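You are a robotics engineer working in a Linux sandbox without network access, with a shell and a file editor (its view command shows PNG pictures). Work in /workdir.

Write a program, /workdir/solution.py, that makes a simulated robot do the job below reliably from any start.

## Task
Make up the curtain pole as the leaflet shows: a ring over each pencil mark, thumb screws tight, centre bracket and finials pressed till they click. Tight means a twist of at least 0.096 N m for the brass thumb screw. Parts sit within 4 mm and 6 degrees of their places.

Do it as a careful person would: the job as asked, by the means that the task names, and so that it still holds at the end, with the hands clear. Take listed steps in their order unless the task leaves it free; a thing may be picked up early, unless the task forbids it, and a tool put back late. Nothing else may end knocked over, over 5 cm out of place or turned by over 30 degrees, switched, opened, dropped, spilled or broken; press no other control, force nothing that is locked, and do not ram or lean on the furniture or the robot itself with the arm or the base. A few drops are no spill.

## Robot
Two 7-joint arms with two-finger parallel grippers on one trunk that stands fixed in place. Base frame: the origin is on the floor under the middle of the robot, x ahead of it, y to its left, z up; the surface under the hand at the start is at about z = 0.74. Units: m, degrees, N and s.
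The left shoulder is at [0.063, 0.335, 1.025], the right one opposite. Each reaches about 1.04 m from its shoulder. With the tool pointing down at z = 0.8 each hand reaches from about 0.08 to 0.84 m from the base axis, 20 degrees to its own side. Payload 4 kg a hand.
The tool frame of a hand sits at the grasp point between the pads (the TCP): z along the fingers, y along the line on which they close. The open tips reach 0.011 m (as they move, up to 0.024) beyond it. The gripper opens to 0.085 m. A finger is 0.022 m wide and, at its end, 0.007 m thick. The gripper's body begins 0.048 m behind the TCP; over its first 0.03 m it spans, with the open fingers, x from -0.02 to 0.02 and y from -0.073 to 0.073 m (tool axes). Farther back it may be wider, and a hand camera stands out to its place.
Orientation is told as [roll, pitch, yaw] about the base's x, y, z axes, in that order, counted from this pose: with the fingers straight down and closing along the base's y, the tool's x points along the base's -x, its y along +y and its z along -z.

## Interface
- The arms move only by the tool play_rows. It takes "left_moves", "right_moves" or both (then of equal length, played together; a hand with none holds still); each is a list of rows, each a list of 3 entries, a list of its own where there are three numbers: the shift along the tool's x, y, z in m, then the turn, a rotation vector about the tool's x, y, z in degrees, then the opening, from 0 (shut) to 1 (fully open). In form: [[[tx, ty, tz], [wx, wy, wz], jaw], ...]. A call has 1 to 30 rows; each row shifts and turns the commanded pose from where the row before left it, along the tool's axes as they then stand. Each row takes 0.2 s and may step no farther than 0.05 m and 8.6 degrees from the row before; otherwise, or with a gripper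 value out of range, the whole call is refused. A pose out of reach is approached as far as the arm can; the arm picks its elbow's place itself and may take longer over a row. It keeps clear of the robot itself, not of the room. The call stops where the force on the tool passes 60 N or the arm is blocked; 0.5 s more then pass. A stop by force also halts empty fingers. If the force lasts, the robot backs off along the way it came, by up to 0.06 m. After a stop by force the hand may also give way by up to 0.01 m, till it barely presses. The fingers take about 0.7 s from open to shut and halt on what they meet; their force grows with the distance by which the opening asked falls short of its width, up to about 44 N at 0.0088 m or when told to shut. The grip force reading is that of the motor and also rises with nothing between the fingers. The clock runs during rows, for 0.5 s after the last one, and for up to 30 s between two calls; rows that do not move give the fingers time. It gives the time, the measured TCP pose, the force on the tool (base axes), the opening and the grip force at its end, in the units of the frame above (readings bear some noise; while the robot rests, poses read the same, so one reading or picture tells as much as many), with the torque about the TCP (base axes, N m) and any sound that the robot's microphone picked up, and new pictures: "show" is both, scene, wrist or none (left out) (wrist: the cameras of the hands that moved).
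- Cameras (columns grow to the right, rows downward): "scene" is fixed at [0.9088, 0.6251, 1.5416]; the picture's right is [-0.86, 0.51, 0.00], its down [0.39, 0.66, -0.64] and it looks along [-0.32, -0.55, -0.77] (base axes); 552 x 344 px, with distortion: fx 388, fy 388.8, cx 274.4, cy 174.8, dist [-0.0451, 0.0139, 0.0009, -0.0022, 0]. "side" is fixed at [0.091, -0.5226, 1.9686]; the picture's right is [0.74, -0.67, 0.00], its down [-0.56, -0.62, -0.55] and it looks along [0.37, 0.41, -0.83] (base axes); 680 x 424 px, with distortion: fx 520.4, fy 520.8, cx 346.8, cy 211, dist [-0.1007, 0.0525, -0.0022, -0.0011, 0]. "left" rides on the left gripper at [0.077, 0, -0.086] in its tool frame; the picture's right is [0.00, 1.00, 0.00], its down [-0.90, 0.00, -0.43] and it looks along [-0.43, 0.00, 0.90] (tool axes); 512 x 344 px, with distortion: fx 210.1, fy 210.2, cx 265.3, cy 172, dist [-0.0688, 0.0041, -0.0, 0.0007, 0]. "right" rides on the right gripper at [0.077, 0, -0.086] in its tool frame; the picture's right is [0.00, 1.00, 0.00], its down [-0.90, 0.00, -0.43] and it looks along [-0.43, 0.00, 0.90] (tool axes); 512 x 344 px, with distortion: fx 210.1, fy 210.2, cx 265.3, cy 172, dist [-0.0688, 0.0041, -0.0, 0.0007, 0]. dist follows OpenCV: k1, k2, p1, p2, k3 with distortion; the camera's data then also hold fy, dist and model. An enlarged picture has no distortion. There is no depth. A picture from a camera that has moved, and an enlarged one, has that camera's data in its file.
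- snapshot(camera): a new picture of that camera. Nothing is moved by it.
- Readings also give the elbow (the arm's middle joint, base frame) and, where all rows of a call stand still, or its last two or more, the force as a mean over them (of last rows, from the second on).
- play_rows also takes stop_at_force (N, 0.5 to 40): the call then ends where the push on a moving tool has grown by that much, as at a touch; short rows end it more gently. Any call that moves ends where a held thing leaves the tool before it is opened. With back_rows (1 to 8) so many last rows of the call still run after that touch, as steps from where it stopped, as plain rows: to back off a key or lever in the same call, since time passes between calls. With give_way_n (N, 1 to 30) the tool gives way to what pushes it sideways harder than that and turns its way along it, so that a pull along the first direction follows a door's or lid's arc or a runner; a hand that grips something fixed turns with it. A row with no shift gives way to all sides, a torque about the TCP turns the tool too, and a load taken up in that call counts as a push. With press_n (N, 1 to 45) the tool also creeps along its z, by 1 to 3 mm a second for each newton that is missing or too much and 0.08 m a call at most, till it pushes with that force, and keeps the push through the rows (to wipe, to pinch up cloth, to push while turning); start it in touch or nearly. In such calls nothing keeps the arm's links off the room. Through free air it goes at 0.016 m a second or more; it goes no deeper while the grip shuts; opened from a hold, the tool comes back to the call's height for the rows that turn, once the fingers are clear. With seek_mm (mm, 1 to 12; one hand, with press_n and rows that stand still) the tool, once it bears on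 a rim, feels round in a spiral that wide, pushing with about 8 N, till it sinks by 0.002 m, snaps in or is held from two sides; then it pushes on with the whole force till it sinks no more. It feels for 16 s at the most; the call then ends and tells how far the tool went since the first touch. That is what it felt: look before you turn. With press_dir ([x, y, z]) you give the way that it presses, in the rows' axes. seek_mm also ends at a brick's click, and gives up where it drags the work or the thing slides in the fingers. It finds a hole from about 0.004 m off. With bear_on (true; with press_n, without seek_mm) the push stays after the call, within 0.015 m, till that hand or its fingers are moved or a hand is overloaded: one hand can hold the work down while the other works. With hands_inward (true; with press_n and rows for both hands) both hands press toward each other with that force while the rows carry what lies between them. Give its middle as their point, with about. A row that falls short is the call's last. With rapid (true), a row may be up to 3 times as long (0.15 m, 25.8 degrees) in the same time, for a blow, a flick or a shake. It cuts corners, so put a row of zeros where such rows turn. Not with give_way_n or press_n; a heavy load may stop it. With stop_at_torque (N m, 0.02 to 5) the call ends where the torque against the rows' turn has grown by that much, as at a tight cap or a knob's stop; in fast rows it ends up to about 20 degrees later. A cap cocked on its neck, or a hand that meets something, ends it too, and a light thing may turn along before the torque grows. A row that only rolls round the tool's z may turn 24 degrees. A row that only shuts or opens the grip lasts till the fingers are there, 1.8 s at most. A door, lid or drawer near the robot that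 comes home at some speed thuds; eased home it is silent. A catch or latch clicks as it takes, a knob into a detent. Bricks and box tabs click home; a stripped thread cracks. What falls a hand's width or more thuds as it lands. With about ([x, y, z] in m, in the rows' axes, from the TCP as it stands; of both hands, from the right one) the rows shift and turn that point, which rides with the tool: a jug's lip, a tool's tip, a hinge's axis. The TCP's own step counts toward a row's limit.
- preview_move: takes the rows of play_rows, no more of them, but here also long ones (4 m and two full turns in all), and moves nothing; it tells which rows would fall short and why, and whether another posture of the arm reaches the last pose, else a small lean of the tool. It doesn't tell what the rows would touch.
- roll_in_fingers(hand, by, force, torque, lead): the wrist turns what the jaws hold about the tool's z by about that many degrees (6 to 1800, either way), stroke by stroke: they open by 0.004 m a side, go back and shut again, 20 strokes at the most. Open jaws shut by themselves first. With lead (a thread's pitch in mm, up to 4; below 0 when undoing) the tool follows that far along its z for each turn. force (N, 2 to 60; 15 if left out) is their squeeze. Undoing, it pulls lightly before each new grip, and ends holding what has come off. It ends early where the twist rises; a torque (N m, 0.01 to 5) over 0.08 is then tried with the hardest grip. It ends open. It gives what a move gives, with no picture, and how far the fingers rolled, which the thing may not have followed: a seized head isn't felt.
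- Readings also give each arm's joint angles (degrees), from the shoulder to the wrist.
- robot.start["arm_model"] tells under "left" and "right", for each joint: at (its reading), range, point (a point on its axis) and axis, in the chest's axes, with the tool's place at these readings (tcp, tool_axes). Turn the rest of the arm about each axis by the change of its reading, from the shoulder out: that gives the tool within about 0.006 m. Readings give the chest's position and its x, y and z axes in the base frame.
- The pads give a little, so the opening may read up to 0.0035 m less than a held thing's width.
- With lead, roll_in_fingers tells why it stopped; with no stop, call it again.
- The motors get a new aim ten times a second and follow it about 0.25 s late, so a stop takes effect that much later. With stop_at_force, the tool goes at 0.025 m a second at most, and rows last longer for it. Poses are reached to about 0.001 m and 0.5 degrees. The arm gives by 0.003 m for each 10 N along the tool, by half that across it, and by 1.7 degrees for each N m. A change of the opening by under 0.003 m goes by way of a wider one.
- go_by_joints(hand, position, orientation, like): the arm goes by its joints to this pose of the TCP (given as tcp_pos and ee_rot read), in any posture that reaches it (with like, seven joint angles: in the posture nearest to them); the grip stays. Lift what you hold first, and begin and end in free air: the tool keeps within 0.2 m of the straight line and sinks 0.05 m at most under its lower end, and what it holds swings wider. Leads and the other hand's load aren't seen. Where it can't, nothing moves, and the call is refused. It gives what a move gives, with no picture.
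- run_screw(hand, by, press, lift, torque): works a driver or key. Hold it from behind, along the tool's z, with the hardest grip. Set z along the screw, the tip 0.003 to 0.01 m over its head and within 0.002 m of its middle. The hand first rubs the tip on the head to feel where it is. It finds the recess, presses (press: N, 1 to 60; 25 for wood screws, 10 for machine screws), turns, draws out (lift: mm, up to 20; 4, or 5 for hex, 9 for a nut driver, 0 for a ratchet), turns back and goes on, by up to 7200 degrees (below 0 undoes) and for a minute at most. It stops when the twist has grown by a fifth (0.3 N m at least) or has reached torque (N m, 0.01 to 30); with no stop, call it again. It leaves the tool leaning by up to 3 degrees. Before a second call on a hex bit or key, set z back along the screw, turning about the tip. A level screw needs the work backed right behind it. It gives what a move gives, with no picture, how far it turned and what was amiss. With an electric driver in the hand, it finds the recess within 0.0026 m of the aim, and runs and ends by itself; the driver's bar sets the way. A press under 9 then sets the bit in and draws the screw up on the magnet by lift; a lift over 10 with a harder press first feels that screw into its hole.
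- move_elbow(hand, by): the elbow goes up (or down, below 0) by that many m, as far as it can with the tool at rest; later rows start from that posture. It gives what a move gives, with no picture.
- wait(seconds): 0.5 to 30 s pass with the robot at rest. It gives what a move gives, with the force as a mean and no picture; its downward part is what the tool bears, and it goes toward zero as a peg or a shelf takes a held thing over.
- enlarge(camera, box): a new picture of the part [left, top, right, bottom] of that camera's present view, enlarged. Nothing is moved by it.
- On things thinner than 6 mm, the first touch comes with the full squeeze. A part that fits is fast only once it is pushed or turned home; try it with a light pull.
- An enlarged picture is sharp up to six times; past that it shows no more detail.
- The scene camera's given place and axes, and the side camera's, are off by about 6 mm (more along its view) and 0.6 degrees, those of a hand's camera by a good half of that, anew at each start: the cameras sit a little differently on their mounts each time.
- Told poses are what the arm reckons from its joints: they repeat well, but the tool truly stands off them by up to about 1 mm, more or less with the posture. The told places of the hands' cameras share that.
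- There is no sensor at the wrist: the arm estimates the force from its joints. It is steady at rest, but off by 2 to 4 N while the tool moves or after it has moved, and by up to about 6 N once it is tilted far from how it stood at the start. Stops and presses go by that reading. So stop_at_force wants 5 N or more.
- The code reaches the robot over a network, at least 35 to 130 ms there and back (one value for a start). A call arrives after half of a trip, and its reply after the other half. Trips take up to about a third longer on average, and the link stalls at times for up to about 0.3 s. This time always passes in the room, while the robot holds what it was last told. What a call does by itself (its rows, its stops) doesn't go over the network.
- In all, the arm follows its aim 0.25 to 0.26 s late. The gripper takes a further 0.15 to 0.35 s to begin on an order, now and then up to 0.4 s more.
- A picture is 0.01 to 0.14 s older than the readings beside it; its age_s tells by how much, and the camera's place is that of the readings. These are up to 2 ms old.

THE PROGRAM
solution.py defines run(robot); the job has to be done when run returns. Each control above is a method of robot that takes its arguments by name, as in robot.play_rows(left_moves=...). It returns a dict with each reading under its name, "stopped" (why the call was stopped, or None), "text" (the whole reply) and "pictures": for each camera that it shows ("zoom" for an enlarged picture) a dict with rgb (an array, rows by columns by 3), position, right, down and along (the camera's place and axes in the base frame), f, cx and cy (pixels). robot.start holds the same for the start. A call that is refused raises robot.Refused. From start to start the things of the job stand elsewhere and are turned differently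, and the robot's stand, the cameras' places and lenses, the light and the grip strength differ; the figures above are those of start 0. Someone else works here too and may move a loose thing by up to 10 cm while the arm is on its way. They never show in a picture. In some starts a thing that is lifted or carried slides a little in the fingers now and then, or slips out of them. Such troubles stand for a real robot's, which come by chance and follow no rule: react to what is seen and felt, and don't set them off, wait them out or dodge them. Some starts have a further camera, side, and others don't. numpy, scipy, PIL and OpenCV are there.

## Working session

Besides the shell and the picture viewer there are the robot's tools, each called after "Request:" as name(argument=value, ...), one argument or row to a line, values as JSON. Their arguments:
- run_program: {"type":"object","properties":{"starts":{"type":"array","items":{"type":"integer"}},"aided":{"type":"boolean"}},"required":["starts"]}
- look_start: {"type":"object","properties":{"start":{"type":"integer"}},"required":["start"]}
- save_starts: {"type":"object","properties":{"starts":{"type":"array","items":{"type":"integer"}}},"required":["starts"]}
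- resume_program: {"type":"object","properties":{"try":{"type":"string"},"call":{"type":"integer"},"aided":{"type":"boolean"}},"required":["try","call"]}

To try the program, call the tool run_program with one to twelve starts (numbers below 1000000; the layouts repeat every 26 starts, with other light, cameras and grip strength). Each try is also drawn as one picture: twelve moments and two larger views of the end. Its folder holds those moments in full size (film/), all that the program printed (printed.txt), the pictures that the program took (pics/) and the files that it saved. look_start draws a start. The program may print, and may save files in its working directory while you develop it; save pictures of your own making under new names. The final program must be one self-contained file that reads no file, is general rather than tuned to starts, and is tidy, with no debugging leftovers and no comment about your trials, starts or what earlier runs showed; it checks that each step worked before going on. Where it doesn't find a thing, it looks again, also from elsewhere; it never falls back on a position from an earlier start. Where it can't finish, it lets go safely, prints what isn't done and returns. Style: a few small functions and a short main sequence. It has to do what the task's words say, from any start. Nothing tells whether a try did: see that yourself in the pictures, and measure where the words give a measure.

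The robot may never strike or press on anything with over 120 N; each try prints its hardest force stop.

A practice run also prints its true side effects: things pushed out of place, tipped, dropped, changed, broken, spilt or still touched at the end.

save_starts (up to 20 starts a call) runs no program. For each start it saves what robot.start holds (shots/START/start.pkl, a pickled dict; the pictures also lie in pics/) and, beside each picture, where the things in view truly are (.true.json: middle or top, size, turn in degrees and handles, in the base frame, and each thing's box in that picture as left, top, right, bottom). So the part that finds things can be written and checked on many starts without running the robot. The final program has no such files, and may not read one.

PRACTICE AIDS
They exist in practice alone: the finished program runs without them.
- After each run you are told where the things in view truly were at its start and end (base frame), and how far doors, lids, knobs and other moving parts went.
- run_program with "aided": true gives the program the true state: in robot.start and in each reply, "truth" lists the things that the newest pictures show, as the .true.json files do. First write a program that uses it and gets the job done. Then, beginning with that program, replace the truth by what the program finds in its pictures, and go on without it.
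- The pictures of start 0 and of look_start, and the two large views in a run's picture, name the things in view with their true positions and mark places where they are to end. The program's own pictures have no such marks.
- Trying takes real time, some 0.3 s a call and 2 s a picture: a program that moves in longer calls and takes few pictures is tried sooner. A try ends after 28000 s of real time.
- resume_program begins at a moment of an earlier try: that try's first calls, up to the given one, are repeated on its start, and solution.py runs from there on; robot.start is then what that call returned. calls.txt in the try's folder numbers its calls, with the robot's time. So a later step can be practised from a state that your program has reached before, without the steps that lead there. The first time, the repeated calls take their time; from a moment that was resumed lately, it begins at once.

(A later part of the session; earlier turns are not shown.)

```bash
cd /workdir/dev; wc -l *.py; cat i_steps.py
```

```text
    80 a_geom.py
    64 b_kin.py
    74 c_shape.py
   197 d_see.py
   139 e_parts.py
   346 f_arm.py
    86 g_find.py
   258 g_survey.py
   316 h_hold.py
   466 i_steps.py
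    51 k_main.py
    31 lib0.py
    25 m_1.py
    27 m_10.py
    27 m_2.py
    33 m_3.py
     6 m_3a.py
    19 m_4.py
    20 m_5.py
    24 m_6.py
    37 m_7.py
    15 m_8.py
     7 m_9.py
    32 m_drop.py
    35 m_full.py
    36 m_quick.py
    61 m_ring.py
    15 m_survey.py
    17 mont.py
     8 truth.py
    13 v.py
    49 x_util.py
    35 y_draw.py
    50 y_mock.py
    21 y_off.py
    38 y_shape.py
   118 z_dev.py
  2876 total


# ---------------------------------------------------------------- places on the batten (end is 1 or -1, along its y)

POLE_START, POLE_END, SLEEVE_MIDDLE, SHOE_STOP = 0.002, 0.204, 0.02, 0.1945
DROOP = 2.3          # degrees by which a half pole hangs in the centre bracket until its end bracket carries it
THREAD, THREAD_LENGTH = 6 * 360, 0.006     # from a thumb screw's first touch to its seat
FLUTES = 24
HANGING = POLE_RADIUS + RING_WIRE - RING_RADIUS


def facing(end):
    return turn(Z, 90 - 90 * end)


def sleeve(end):
    """The frame about which a half pole tilts; y points to the pole's tip."""
    return facing(end) @ shift(0, SLEEVE_MIDDLE, POLE_AXIS)


def pole_place(end, droop=0.0):
    return sleeve(end) @ turn(X, -droop) @ shift(y=POLE_START - SLEEVE_MIDDLE)


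def screw_place(end, to_go=0.0):
    return shift(0, SLEEVE_MIDDLE * end, POLE_AXIS + POLE_RADIUS + THREAD_LENGTH * to_go / THREAD)


def around(pole, y, drop=0.0):
    """The place of a ring that is around a seated pole, at this distance along the batten."""
    start, along = pole.local[:3, 3], pole.local[:3, 1]
    return pose(start + along * (y - start[1]) / along[1] + drop * Z)


def seated_at(cell, kind, place):
    middle = pose(kind.middle)
    return next((t for t in cell.seated(kind) if apart(t.place @ middle, place @ middle)[0] < 0.012), None)


def pole_at(cell, end):
    return seated_at(cell, POLE, pole_place(end))


def arm_at(cell, end):
    return cell.arms["left" if end > 0 else "right"]


def rehang_rings(cell, end):
    """The rings follow their half pole."""
    pole = pole_at(cell, end)
    for ring in cell.seated(RING):
        if ring.place[1, 3] * end > 0:
            ring.local, ring.place = (around(pole, T[1, 3], HANGING) for T in (ring.local, ring.place))


def check_pole(arms, end, droop_spread=0.3):
    """Look at a seated half pole, which has some play in its sleeve."""
    cell = arms[0].cell
    pole, swung = pole_at(cell, end), [turn(Z, degrees * e) for degrees in (1.2, 2.4) for e in ENDS]
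    pictures = [arm.look(apply(pole.pose, box((0, 130, 0), (16, 180, 16)))) for arm in arms]
    fits = fits_from(pictures, pole, (0.4, 2, 0.4, droop_spread, 0, 1), cell.batten.pose @ sleeve(end), swung)
    pole.missing = not accept(pole, *fits[0])
    expect(not pole.missing, "the half pole is not in its place")
    rehang_rings(cell, end)


# ---------------------------------------------------------------- pressing, holding down and checking

def hand_boxes(T, gap):
    """The room that a hand takes, roughly."""
    return [(T @ shift(x, 0, z), size) for x, z, size in (
        (0, 0.005, (0.03, gap + 0.03, 0.045)), (0, -0.05, (0.042, 0.6 * gap + 0.085, 0.07)),
        (0, -0.2, (0.088, 0.088, 0.24)), (0.07, -0.135, (0.07, 0.09, 0.125)))]


def bring_tips(arm, points, direction, beside):
    """Bring the shut fingers just short of one of these points of the work, to push along a direction (batten
    frame), clear of the other hand at the poses `beside`. Gives the poses by which to go back."""
    cell = arm.cell
    toward = [cell.batten.pose @ pose(point, Rotation.align_vectors(direction, -Z)[0].as_matrix()) for point in points]
    tips = [T @ Grip((0, 0, 0.007), heading, lean, 0, 0, -0.009 * (lean > 0)).pose
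            for T in toward for lean in (0, 20, 35, 50) for heading in range(0, 360, 30)]
    moves = [([T @ shift(z=-0.06), T, T], [0, 0]) for T in tips]
    room = [(T, np.add(size, 0.04)) for tool in beside for T, size in hand_boxes(tool, arm.other.gap)]
    cost, k = easiest(arm, moves, cell.obstacles(more=room))
    expect(np.isfinite(cost), "no room to press on the work")
    arm.open_to(0)
    arm.travel(*moves[k][0])
    arm.go(moves[k][0][-1])
    return moves[k][0][1::-1]


@contextlib.contextmanager
def held_down(arm, end, beside=()):
    """While this arm pushes along the batten at one end, the other holds it down toward the other end."""
    helper = arm.other
    points = [(0, -0.238 * end, PLATE_TOP), (-0.02, -0.238 * end, PLATE_TOP), (-0.028, -0.13 * end, 0.022)]
    back = bring_tips(helper, points, -Z, [arm.pose, *beside])
    helper.bear_down(25)
    try:
        yield
    finally:
        helper.move(shift(z=0.03) @ helper.pose)
        helper.aim = helper.pose
    helper.go(back[-1])


def press_till_click(arm, part, direction, forces):
    """Press along a direction, harder each time, until the part has been heard to click."""
    for newtons in forces:
        if not part.fast:
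            arm.push(direction, newtons)


def push_with_tips(arm, part, point, direction, forces):
    """Push a seated part home by a point of it: gently, and then with these forces until it clicks."""
    back = bring_tips(arm, [apply(part.local, point)], direction, [arm.other.pose])
    arm.cell.pressed = part
    arm.push(direction, 8, slack=0.012 + apart(part.local, part.place)[0])
    press_till_click(arm, part, direction, forces)
    arm.go(*back)


def push_inward(cell, part, point, end, forces=()):
    arm = arm_at(cell, end)
    arm.park()
    with held_down(arm, end):
        push_with_tips(arm, part, point, -end * Y, forces)


def look_over(cell, y):
    """Bring the nearer hand's camera before this place along the batten; gives the arm."""
    target = apply(cell.batten.pose, (0, y, 0.07))
    arm = arm_at(cell, target[1] + 0.06)
    arm.other.park()
    view = viewpoint(target, yaw_of(cell.batten.pose), 55, 0.22)
    if np.any(np.greater(apart(arm.pose, view), (0.05, 10))):
        arm.travel(view)
    return arm


def sits(arm, part, most_degrees):
    """Whether a part is seen within 3 mm of its place along the batten, near it otherwise, and hardly turned."""
    middle = apply(part.place, part.kind.middle)
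    check_batten(arm, middle[1])
    picture = arm.look(apply(part.pose, part.kind.corners), 0.012)
    spread = (1.5, 3, 1, 3, 0, 5) if part.kind is RING else (1.5, 3, 1, 1, 1, 1)
    frame = arm.cell.batten.pose @ pose(apply(part.local, part.kind.middle))
    part.missing = not accept(part, *fits_from([picture], part, spread, frame, NEARBY)[0])
    if part.kind is RING and not part.missing:
        see_seam(picture, part)
    error, degrees = apply(part.local, part.kind.middle) - middle, apart(part.local, part.place)[1]
    log('    PLACE', part.kind.name, not part.missing, np.round(error * 1000, 1), np.round(rotvec(part.local @ inv(part.place)), 1))
    return not part.missing and abs(error[1]) < 0.003 and np.linalg.norm(error) < 0.007 and degrees < most_degrees


def confirm(cell, part, mend):
    """Look at a part that has been left on the batten, and mend its seat if need be.
    A ring that is still slightly rolled after that does not hold up the job."""
    for tries_left in (2, 1, 0):
        arm = look_over(cell, apply(part.place, part.kind.middle)[1])
        if sits(arm, part, 15 if part.kind is RING and not tries_left else 5):
            part.local = part.place
            return
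        expect(tries_left and not part.missing, f"the {part.kind.name} is not in its place")
        mend()


def slide_in(arm, start, home, direction, newtons):
    """Slide the load from one pose on the batten to another, a little past it, and see that it got there."""
    arm.cell.pressed = arm.load
    for _ in range(3):
        line_up(arm, start)
        arm.move(tool_for(arm, pose(0.003 * direction) @ home), speed=0.025, stop_at_force=newtons)
        if arm.load.fast:
            return
        check_batten(arm, home[1, 3])
        check_grip(arm)
        see_load(arm)
        log('    SHORT', (home[:3, 3] - on_batten(arm.cell, arm.load)[:3, 3]) * 1000)
        if (home[:3, 3] - on_batten(arm.cell, arm.load)[:3, 3]) @ direction < 0.003:
            return
    raise Trouble(f"the {arm.load.kind.name} does not go in")


# ---------------------------------------------------------------- the leaflet's steps
# Each step does what is still to be done of it, and then looks at the result.

def make_room(cell):
    """Parts that the growing work would hem in are first moved to where the hands can get at them."""
    work = Thing(WORK, np.eye(4))
    work.carrier = cell.batten
    for thing in cell.loose(SCREW) + cell.loose(END) + cell.loose(FINIAL):
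        ways = [Way(rating, arm, grip) for arm in cell.arms.values() for rating, grip in rated_grips(thing.kind, spare=True)]
        cell.things.append(work)
        later, places = way_from(thing, thing.pose, ways).cost, resting_places(cell, thing)
        cell.things.remove(work)
        if later > way_from(thing, thing.pose, ways).cost + 12:
            way = way_by_relay(thing, ways, places, 1)
            if way is not NO_WAY:
                carry(way)
                set_down(way.arm, way.path[0])


def fit_centre_bracket(cell):
    home = shift(z=PLATE_TOP)
    if not seated_at(cell, CENTRE, home):
        start = shift(z=0.022) @ home
        arm = fetch(cell, CENTRE, [start, home])
        slide_in(arm, start, shift(z=0.003) @ home, -Z, 8)
        press_till_click(arm, arm.load, -Z, (12, 20))
        let_go(arm, cell.batten, home)
    bracket = seated_at(cell, CENTRE, home)

    def press():
        push_with_tips(look_over(cell, 0), bracket, (0, 0, BLOCK_TOP - PLATE_TOP), -Z, (15, 28, 40))

    confirm(cell, bracket, press)
    if not bracket.fast:
        press()
    expect(bracket.fast, "the centre bracket has not clicked")


def fit_pole(cell, end):
    home = pole_place(end)
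    if not pole_at(cell, end):
        start = home @ shift(y=0.042)
        arm = fetch(cell, POLE, [start, home], [arm_at(cell, end)])
        with held_down(arm, end, [tool_for(arm, home)]):
            slide_in(arm, start, home, -end * Y, 14)
            arm.load.place = pole_place(end, DROOP)
            let_go(arm, cell.batten, arm.load.place)
    pole = pole_at(cell, end)
    confirm(cell, pole, lambda: push_inward(cell, pole, (0, 0.216, 0), end))


def start_screw(cell, end):
    """Stand a thumb screw in its hole and give it the first part of a turn."""
    resting = screw_place(end, THREAD)
    start = shift(z=0.009) @ resting
    arm = fetch(cell, SCREW, [start, resting, resting @ turn(Z, -20), resting @ turn(Z, -40)])
    arm.load.place = screw_place(end)
    for _ in range(3):
        line_up(arm, start)
        arm.move(tool_for(arm, shift(z=-0.005) @ resting), speed=0.01, stop_at_force=5)
        height = on_batten(cell, arm.load)[2, 3] - resting[2, 3]
        log('    screw rests at', height * 1000)
        if height < 0.0014:
            break
    arm.move(*[tool_for(arm, shift(z=height - 0.002) @ resting @ turn(Z, -a)) for a in range(0, 41, 8)])
    let_go(arm, cell.batten, screw_place(end, THREAD - 40))


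def flute_phase(picture, screw):
    """Where the flutes of a screw's knob stand, as an angle in which a whole turn is one flute."""
    a = np.linspace(0, 2 * np.pi, 240, endpoint=False)
    rim = np.stack([np.c_[r * np.cos(a), r * np.sin(a), np.full(len(a), 0.0217)] for r in (0.0085, 0.009, 0.0095)])
    uv = picture.pixels(apply(picture.view @ screw.pose, rim))
    level = np.log(picture.colours(uv).sum(2) + 10)
    level -= ndimage.uniform_filter1d(level, len(a) // FLUTES, mode="wrap")
    return np.degrees(np.angle(np.sum(level * ~picture.under(picture.blind, uv) * np.exp(1j * FLUTES * a))))


def swings(cell, end, heading, grip, degrees):
    """Tool poses that turn a seated screw clockwise, about this heading of the hand."""
    steps = np.linspace(degrees / 2, -degrees / 2, int(degrees / 8.4) + 2)
    return [cell.batten.pose @ screw_place(end) @ turn(Z, heading + a) @ grip.pose for a in steps]


def stroke(arm, tools):
    """Grip the knob, turn it through these tool poses, let go and swing back."""
    arm.open_to(0)
    expect(abs(arm.gap - SCREW.grips[0].width) < 0.003, "the fingers have missed the thumb screw")
    arm.move(*tools[1:], spin=45)
    arm.opening = 0.028
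    arm.play(arm.still() + arm.rows(tools[-2::-1], 0.1, 45))


def see_knob(arm, screw):
    """Follow the batten, which may shift a little under the strokes, by the knob between the fingers."""
    picture = arm.look(apply(screw.pose, (0, 0, 0.018)), 0.02)
    local = screw.local
    screw.missing = not refit([picture], screw, (5, 5, 0.1, 0.1, 0.1, 0), 0.007)
    expect(not screw.missing, "the thumb screw is not in its hole")
    drift, phase = screw.pose @ inv(local) @ inv(arm.cell.batten.pose), flute_phase(picture, screw)
    arm.cell.batten.pose, screw.local = drift @ arm.cell.batten.pose, local
    return phase


def reach_knob(cell, screw, end):
    """Bring a hand over a screw's knob; gives the arm, and the heading and grip that suit the strokes."""
    choices = [(arm, heading, grip) for arm in cell.arms.values() for heading in range(-60, 61, 15) for grip in SCREW.grips[:3]]
    moves = [swings(cell, end, heading, grip, 80)[::2] for _, heading, grip in choices]
    obstacles = cell.obstacles([screw])
    costs = [c[0].cost([m[0] @ shift(z=-0.06)] + m, [0.028] * len(m), obstacles) for c, m in zip(choices, moves)]
    expect(np.isfinite(min(costs)), "no room to turn the thumb screw")
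    (arm, heading, grip), tools = choices[np.argmin(costs)], moves[np.argmin(costs)]
    arm.other.park()
    arm.travel(tools[0] @ shift(z=-0.06), *tools)
    arm.open_to(0.034)
    check_batten(arm, 0)
    see_knob(arm, screw)
    arm.go(swings(cell, end, heading, grip, 80)[0])
    return arm, heading, grip


def tighten_screw(cell, screw, end):
    """Turn a started screw with long strokes to near its seat, then with short ones until the pads, at their
    hardest grip, slip on the knob twice running: that takes about twice the twist that counts as tight."""
    arm, heading, grip = reach_knob(cell, screw, end)
    to_go = min((screw.local[2, 3] - screw.place[2, 3]) / THREAD_LENGTH, 1) * THREAD
    for count in range(int(to_go - 100) // 80):
        if count % 6 == 0:
            see_knob(arm, screw)
            arm.settle(swings(cell, end, heading, grip, 80)[0])
        stroke(arm, swings(cell, end, heading, grip, 80))
        screw.local = screw_place(end, to_go - 80 * (count + 1))
    slips, short = 0, 1.5 * 360 / FLUTES
    arm.go(*swings(cell, end, heading + 25, grip, 30), swings(cell, end, heading, grip, short)[0])
    phase = see_knob(arm, screw)
    for _ in range(int(1.2 * THREAD / short)):
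        arm.settle(swings(cell, end, heading, grip, short)[0])
        stroke(arm, swings(cell, end, heading, grip, short))
        before, phase = phase, see_knob(arm, screw)
        slips = slips + 1 if abs((phase - before + 180) % 360 - 180) < 50 else 0
        log('    flute', round((phase - before) % 360), slips)
        if slips == 2:
            screw.local, screw.fast = screw.place, True
            break
    arm.go(arm.aim @ shift(z=-0.06))
    expect(screw.fast, "the thumb screw does not get tight")


def fit_screw(cell, end):
    if not seated_at(cell, SCREW, screw_place(end)):
        start_screw(cell, end)
    screw = seated_at(cell, SCREW, screw_place(end))
    if not screw.fast:
        tighten_screw(cell, screw, end)
    confirm(cell, screw, lambda: tighten_screw(cell, screw, end))


def lower_ring(arm, end, y, drop=0.0):
    """Take the ring, which is around the pole, to this place along it and let it hang there.
    Let go to one side of the pole, it would roll as it sinks, and its eyelet would not hang straight down."""
    pole = pole_at(arm.cell, end)
    arm.go(tool_for(arm, around(pole, y, drop)), speed=0.08)
    check_load(arm)
    check_batten(arm, y)
    check_pole([arm], end)
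    ready = around(pole, y, HANGING + 0.0012)
    arm.go(tool_for(arm, ready), speed=0.02)
    for _ in range(6):
        error = inv(ready) @ on_batten(arm.cell, arm.load)
        roll = rotvec(error)[1] + np.degrees(error[0, 3] / (RING_RADIUS - RING_WIRE))
        log('    READY', np.round(error[:3, 3] * 1000, 2), np.round(rotvec(error), 1), round(roll, 1))
        if abs(roll) < 1.2 and np.abs(error[1:3, 3]).max() < 0.0009:
            break
        arm.trim(tool_for(arm, ready))
    arm.load.place = around(pole, y, HANGING)
    let_go(arm, arm.cell.batten, arm.load.place)


def shift_ring(cell, ring, end, y):
    """Ease a ring that hangs amiss just off the pole, and hang it anew."""
    pole, drop = pole_at(cell, end), HANGING + 0.0025
    path = [cell.batten.pose @ T for T in (ring.local, around(pole, ring.local[1, 3], drop), around(pole, y, drop))]
    ways = [way_from(ring, ring.pose, [way]) for way in ways_to_bring(ring, path, list(cell.arms.values()))]
    way = cheapest(way for way in ways if way.here is way.there)
    expect(way is not NO_WAY, "no room to shift the ring")
    grasp(way)
    way.arm.go(tool_for(way.arm, around(pole, on_batten(cell, ring)[1, 3], drop)), speed=0.03)
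    lower_ring(way.arm, end, y, drop)


def hang_ring(cell, end, mark):
    pole, y = pole_at(cell, end), mark * end
    if not seated_at(cell, RING, around(pole, y, HANGING)):
        arm = fetch(cell, RING, [around(pole, 0.24 * end), around(pole, y), around(pole, y, HANGING + 0.0006)])
        check_pole([arm], end)
        arm.go(tool_for(arm, around(pole, 0.24 * end)))
        lower_ring(arm, end, y)
    ring = seated_at(cell, RING, around(pole, y, HANGING))
    confirm(cell, ring, lambda: shift_ring(cell, ring, end, y))


@contextlib.contextmanager
def held_level(arm, end, beside):
    """While this arm works at the pose `beside`, the other takes the drooping pole between two rings and levels it."""
    cell, helper, pole = arm.cell, arm.other, pole_at(arm.cell, end)
    point = np.array([0, (MARKS[0] + MARKS[1]) / 2 - POLE_START, 0])
    holds = [pose(point) @ turn(Y, -roll * end) @ Grip((0, 0, 0), -90, -skew, 0.016, 0.008).pose
             for skew in (15, 0, 30) for roll in (70, 55, 40)]
    moves = [([pole.pose @ hold @ shift(z=-0.06), pole.pose @ hold], [0.03]) for hold in holds]
    cost, k = easiest(helper, moves, cell.obstacles([pole], hand_boxes(beside, arm.gap)))
    expect(np.isfinite(cost), "no room to lift the half pole")
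    helper.open_to(0.03)
    helper.travel(*moves[k][0])
    check_pole([helper, arm], end, 0.5)
    helper.settle(pole.pose @ holds[k])
    for opening in (0.0215, 0.018, 0.0145, 0):       # by steps, since a jerk would roll the rings
        helper.open_to(opening)
    in_hand = inv(helper.pose) @ pole.pose
    pole.pose = helper.pose @ shift(y=-apply(in_hand, point)[1]) @ in_hand
    for _ in range(3):
        pivot, in_hand = cell.batten.pose @ sleeve(end), inv(helper.pose) @ pole.pose
        lift = pose(R=Rotation.align_vectors(Y, (inv(pivot) @ pole.pose)[:3, 1])[0].as_matrix())
        helper.settle(pivot @ lift @ inv(pivot) @ helper.pose)
        pole.pose = helper.pose @ in_hand
        check_pole([helper, arm], end, 1)
        if apart(around(pole, POLE_END * end), shift(0, POLE_END * end, POLE_AXIS))[0] < 0.001:
            break
    yield
    helper.open_to(0.03)
    helper.go(helper.pose @ shift(z=-0.06))


def slide_into_shoe(arm, end, start, home):
    """Lower the end bracket onto the batten beyond the pole's tip, and slide it over the pole into its shoe."""
    for _ in range(3):
        line_up(arm, start)
        arm.move(tool_for(arm, shift(z=-0.008) @ start), speed=0.008, stop_at_force=6)
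        sunk = on_batten(arm.cell, arm.load)[2, 3] - PLATE_TOP - 0.0005
        arm.move(tool_for(arm, shift(0, -0.003 * end, sunk) @ home), speed=0.02, stop_at_force=10)
        check_batten(arm, 0.17 * end)
        check_grip(arm)
        if on_batten(arm.cell, arm.load)[1, 3] * end < SHOE_STOP + 0.008:
            return
        arm.go(tool_for(arm, shift(z=-0.004) @ start), speed=0.04)
    raise Trouble("the end bracket does not go into its shoe")


def fit_end_bracket(cell, end):
    home = shift(0, SHOE_STOP * end, PLATE_TOP)
    if not seated_at(cell, END, home):
        start = shift(0, 0.04 * end, 0.004) @ home
        beyond = shift(y=0.016 * end) @ start
        arm = fetch(cell, END, [beyond, start, shift(z=-0.004) @ start, home], [arm_at(cell, end)])
        with held_level(arm, end, tool_for(arm, home)):
            arm.go(tool_for(arm, beyond))
            slide_into_shoe(arm, end, start, home)
        let_go(arm, cell.batten, home)
    bracket, pole = seated_at(cell, END, home), pole_at(cell, end)
    pole.local = pole.place = pole_place(end, 0.3)
    rehang_rings(cell, end)
    confirm(cell, bracket, lambda: push_inward(cell, bracket, (0, 0.007 * end, 0.02), end))


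def fit_finial(cell, end):
    home = facing(end) @ shift(0, POLE_END, POLE_AXIS) @ turn(X, -90)
    if not seated_at(cell, FINIAL, home):
        start = home @ shift(z=0.022)
        arm = fetch(cell, FINIAL, [start, home], [arm_at(cell, end)])
        with held_down(arm, end, [tool_for(arm, home)]):
            slide_in(arm, start, home @ shift(z=0.003), -end * Y, 8)
            press_till_click(arm, arm.load, -end * Y, (10, 14))
            let_go(arm, cell.batten, home)
    finial = seated_at(cell, FINIAL, home)

    def press():
        push_inward(cell, finial, (0, 0, 0.05), end, (12, 18))

    confirm(cell, finial, press)
    if not finial.fast:
        press()
    expect(finial.fast, "the finial has not clicked")
```

```bash
cd /workdir/dev; cat k_main.py; cat m_ring.py; cat m_full.py; cat build.sh; cat /tmp/rr.py
```

```text
# ---------------------------------------------------------------- the job

TRIES = 6


def leaflet():
    """The steps of the job in their order: what each is called, and how it is done."""
    sides = list(zip(("left", "right"), ENDS))
    return ([("centre bracket", fit_centre_bracket)]
            + [(f"{side} half pole", fit_pole, end) for side, end in sides]
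            + [(f"{side} thumb screw", fit_screw, end) for side, end in sides]
            + [(f"{side} ring {k + 1}", hang_ring, end, mark) for side, end in sides for k, mark in enumerate(MARKS)]
            + [(f"{side} end bracket", fit_end_bracket, end) for side, end in sides]
            + [(f"{side} finial", fit_finial, end) for side, end in sides])


def done(cell, name, action, *arguments):
    """Carry out an action; gives whether it worked, and says why if it did not."""
    try:
        action(*arguments)
    except (Trouble, cell.robot.Refused, np.linalg.LinAlgError) as trouble:
        print(f"{name}: {trouble}")
        return False
    return True


def attempt(cell, name, step, *arguments):
    """Do a step; after a trouble, take stock anew and try again."""
    for tries in range(TRIES):
        if (not tries or done(cell, name, recover, cell)) and done(cell, name, step, cell, *arguments):
            return True
    return False


def withdraw(cell):
    """Leave the hands empty and clear of the work."""
    for action in (back_off, put_away, Arm.park):
        for arm in cell.arms.values():
            done(cell, f"{arm.side} hand", action, arm)


def run(robot):
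    cell = Cell(robot)
    checks = [(f"last check of the {name}", *step) for name, *step in leaflet()]
    steps = [("finding the parts", get_ready), ("making room", make_room)] + leaflet() + checks
    while steps and attempt(cell, *steps[0]):
        steps.pop(0)
    withdraw(cell)
    print("Not done: " + ", ".join(step[0] for step in steps[:len(leaflet())]) if steps else "The curtain pole is made up.")
QUICK=1
def done(cell, name, action, *arguments):
    try:
        action(*arguments)
    except (Trouble, cell.robot.Refused, np.linalg.LinAlgError) as trouble:
        log('TROUBLE', name, trouble, [f'{f.name}:{f.lineno}' for f in traceback.extract_tb(trouble.__traceback__)[1:-1]]); builtins.print('TROUBLE', name, str(trouble)[:50])
        save_state(cell, f'trouble{Dev.calls}')
        if 'truth' in cell.robot.start: alltruth(cell)
        return False
    return True
def alltruth(cell):
    tt=[]
    for cam in ('scene','side'):
        if cam in cell.robot.start['pictures']:
            for t in cell.call('snapshot',camera=cam).get('truth') or []:
                if not any(o['name']==t['name'] and o['centre']==t['centre'] for o in tt): tt.append(t)
    log('ALLTRUE',[(t['name'].split()[-1],t['centre'],t['yaw'],t['tilt']) for t in tt])
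_plan=plan
def plan(cell,kind,path,arms):
    w=_plan(cell,kind,path,arms); log('  PLAN',kind.name,w.arm.side,'grip',(kind.grips+kind.spare).index(w.grip),round(w.cost,1),'direct' if w.path is path else 'RELAY'); return w
if globals().get('QUICK'):
    def fit_screw(cell,end):
        if not seated_at(cell, SCREW, screw_place(end)): start_screw(cell,end)
        s=seated_at(cell, SCREW, screw_place(end)); s.missing=False

class G: gap=0.0
def lower_ring(arm, end, y, drop=0.0):
    pole = pole_at(arm.cell, end)
    arm.go(tool_for(arm, around(pole, y, drop)), speed=0.08)
    check_load(arm)
    check_batten(arm, y)
    check_pole([arm], end)
    ready = around(pole, y, HANGING + G.gap)
    arm.go(tool_for(arm, ready), speed=0.02)
    for n in range(6):
        error = inv(ready) @ on_batten(arm.cell, arm.load)
        roll = rotvec(error)[1] + np.degrees(error[0, 3] / (RING_RADIUS - RING_WIRE))
        if n==5 or abs(roll) < 1.2 and abs(error[1, 3]) < 0.0012 and abs(error[2, 3]) < 0.0006:
            break
        arm.trim(tool_for(arm, ready))
    before=arm.load.local.copy(); see_load(arm); turned=rotvec(inv(before)@arm.load.local)[1]; arm.load.local=before
    G.note=f'{arm.side[0]}{RING.grips.index(arm.grip)} y{y*1000:.0f} drop{drop*1000:.0f} n{n} gap {G.gap*1000:.1f} z {(G.gap+error[2,3])*1000:.2f} x {error[0,3]*1000:.2f} pred {roll:.1f} inhand {turned:.1f}'
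    arm.load.place = around(pole, y, HANGING)
    let_go(arm, arm.cell.batten, arm.load.place)
def confirm_ring(cell, part):
    sits(look_over(cell, part.place[1,3]), part, 5); log('EXP', G.note, 'roll', round(rotvec(part.local @ inv(part.place))[1],1))
_confirm=confirm
def confirm(cell, part, mend):
    if part.kind is not RING: return _confirm(cell, part, mend)
    for k in range(4):
        confirm_ring(cell, part)
        G.n+=1; G.gap=[0.0003,-0.0005,-0.0013][G.n%3]
        if k<3: mend()
@guarded
def run(robot):
    cell=Cell(robot); G.n=0; G.gap=0.0003
    steps=[("finding the parts", get_ready), ("making room", make_room)]+leaflet()
    for k,(name,*step) in enumerate(steps[:13]):
        if k in (5,6): continue
        log('STEP',k,name); cell.step=k; save_state(cell,f'{k}')
        if not attempt(cell,name,*step): builtins.print('NOT DONE',name); break
def done(cell, name, action, *arguments):
    try:
        action(*arguments)
    except (Trouble, cell.robot.Refused, np.linalg.LinAlgError) as trouble:
        log('TROUBLE', name, trouble, [f'{f.name}:{f.lineno}' for f in traceback.extract_tb(trouble.__traceback__)[1:-1]]); builtins.print('TROUBLE', name, str(trouble)[:50])
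        save_state(cell, f'trouble{Dev.calls}')
        if 'truth' in cell.robot.start: alltruth(cell)
        return False
    return True
def alltruth(cell):
    tt=[]
    for cam in ('scene','side'):
        if cam in cell.robot.start['pictures']:
            for t in cell.call('snapshot',camera=cam).get('truth') or []:
                if not any(o['name']==t['name'] and o['centre']==t['centre'] for o in tt): tt.append(t)
    log('ALLTRUE',[(t['name'].split()[-1],t['centre'],t['yaw'],t['tilt']) for t in tt])
_plan=plan
def plan(cell,kind,path,arms):
    w=_plan(cell,kind,path,arms); log('  PLAN',kind.name,w.arm.side,'grip',(kind.grips+kind.spare).index(w.grip),round(w.cost,1),'direct' if w.path is path else 'RELAY'); return w
if globals().get('QUICK'):
    def fit_screw(cell,end):
        if not seated_at(cell, SCREW, screw_place(end)): start_screw(cell,end)
        s=seated_at(cell, SCREW, screw_place(end)); s.missing=False
@guarded
def run(robot):
    cell=load_state(robot,STATE) if 'STATE' in globals() else Cell(robot)
    if getattr(cell,'troubled',0): done(cell,'resume',recover,cell)
    steps=[("finding the parts", get_ready), ("making room", make_room)]+leaflet()+leaflet()*(not globals().get('QUICK'))
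    for k,(name,*step) in enumerate(steps):
        if k<getattr(cell,'step',0): continue
        log('STEP',k,name); cell.step=k; cell.troubled=0; save_state(cell,f'{k}'); cell.troubled=1
        if not attempt(cell,name,*step): builtins.print('NOT DONE',name); break
        if k<17: tr(cell,'')
        if k>=globals().get('LAST',99): return
    log('STEP',99,'withdraw'); withdraw(cell); tr(cell,'')
#!/bin/bash
# usage: build.sh main.py [state.pkl]
cd /workdir/dev
cat [a-k]_*.py z_dev.py > /workdir/solution.py
if [ -n "$2" ]; then python3 -c "
import base64,zlib,sys,pickle
b=open('$2','rb').read(); print('STATE=%r'%base64.b64encode(zlib.compress(b)).decode()); print('resume at call',pickle.loads(b)['calls'],file=sys.stderr)" >> /workdir/solution.py; fi
cat $1 >> /workdir/solution.py
python3 -m py_compile /workdir/solution.py
import re,sys,ast
# per ring release: last READY roll, next PLACE roll, 
for run in sys.argv[1:]:
    out=[];step=None;ready=None;n=0
    for l in open(f'/workdir/runs/{run}/log.txt'):
        if l.startswith('STEP'): step=int(l.split()[1])
        if 'READY' in l: ready=l.split()[-1]; n+=1; rz=re.findall(r'\[(.*?)\]',l)[0].split()
        if 'PLACE ring' in l:
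            r=re.findall(r'\[(.*?)\]',l); roll=r[1].split()[1]; e=r[0].split()
            out.append(f'{step}:'+(f'[{n}x r{ready} z{rz[2]}]' if ready else '')+f'{roll}(y{e[1]})'); ready=None;n=0
    print(run,' '.join(out))
    last=[l for l in open(f'/workdir/runs/{run}/log.txt') if 'TRUE batten' in l][-1]
    print('   final',[(m[1][1],m[2],m[3]) for m in sorted(ast.literal_eval(last[last.index('[('):]),key=lambda m:m[1][1]) if 'ring' in m[0]])
```

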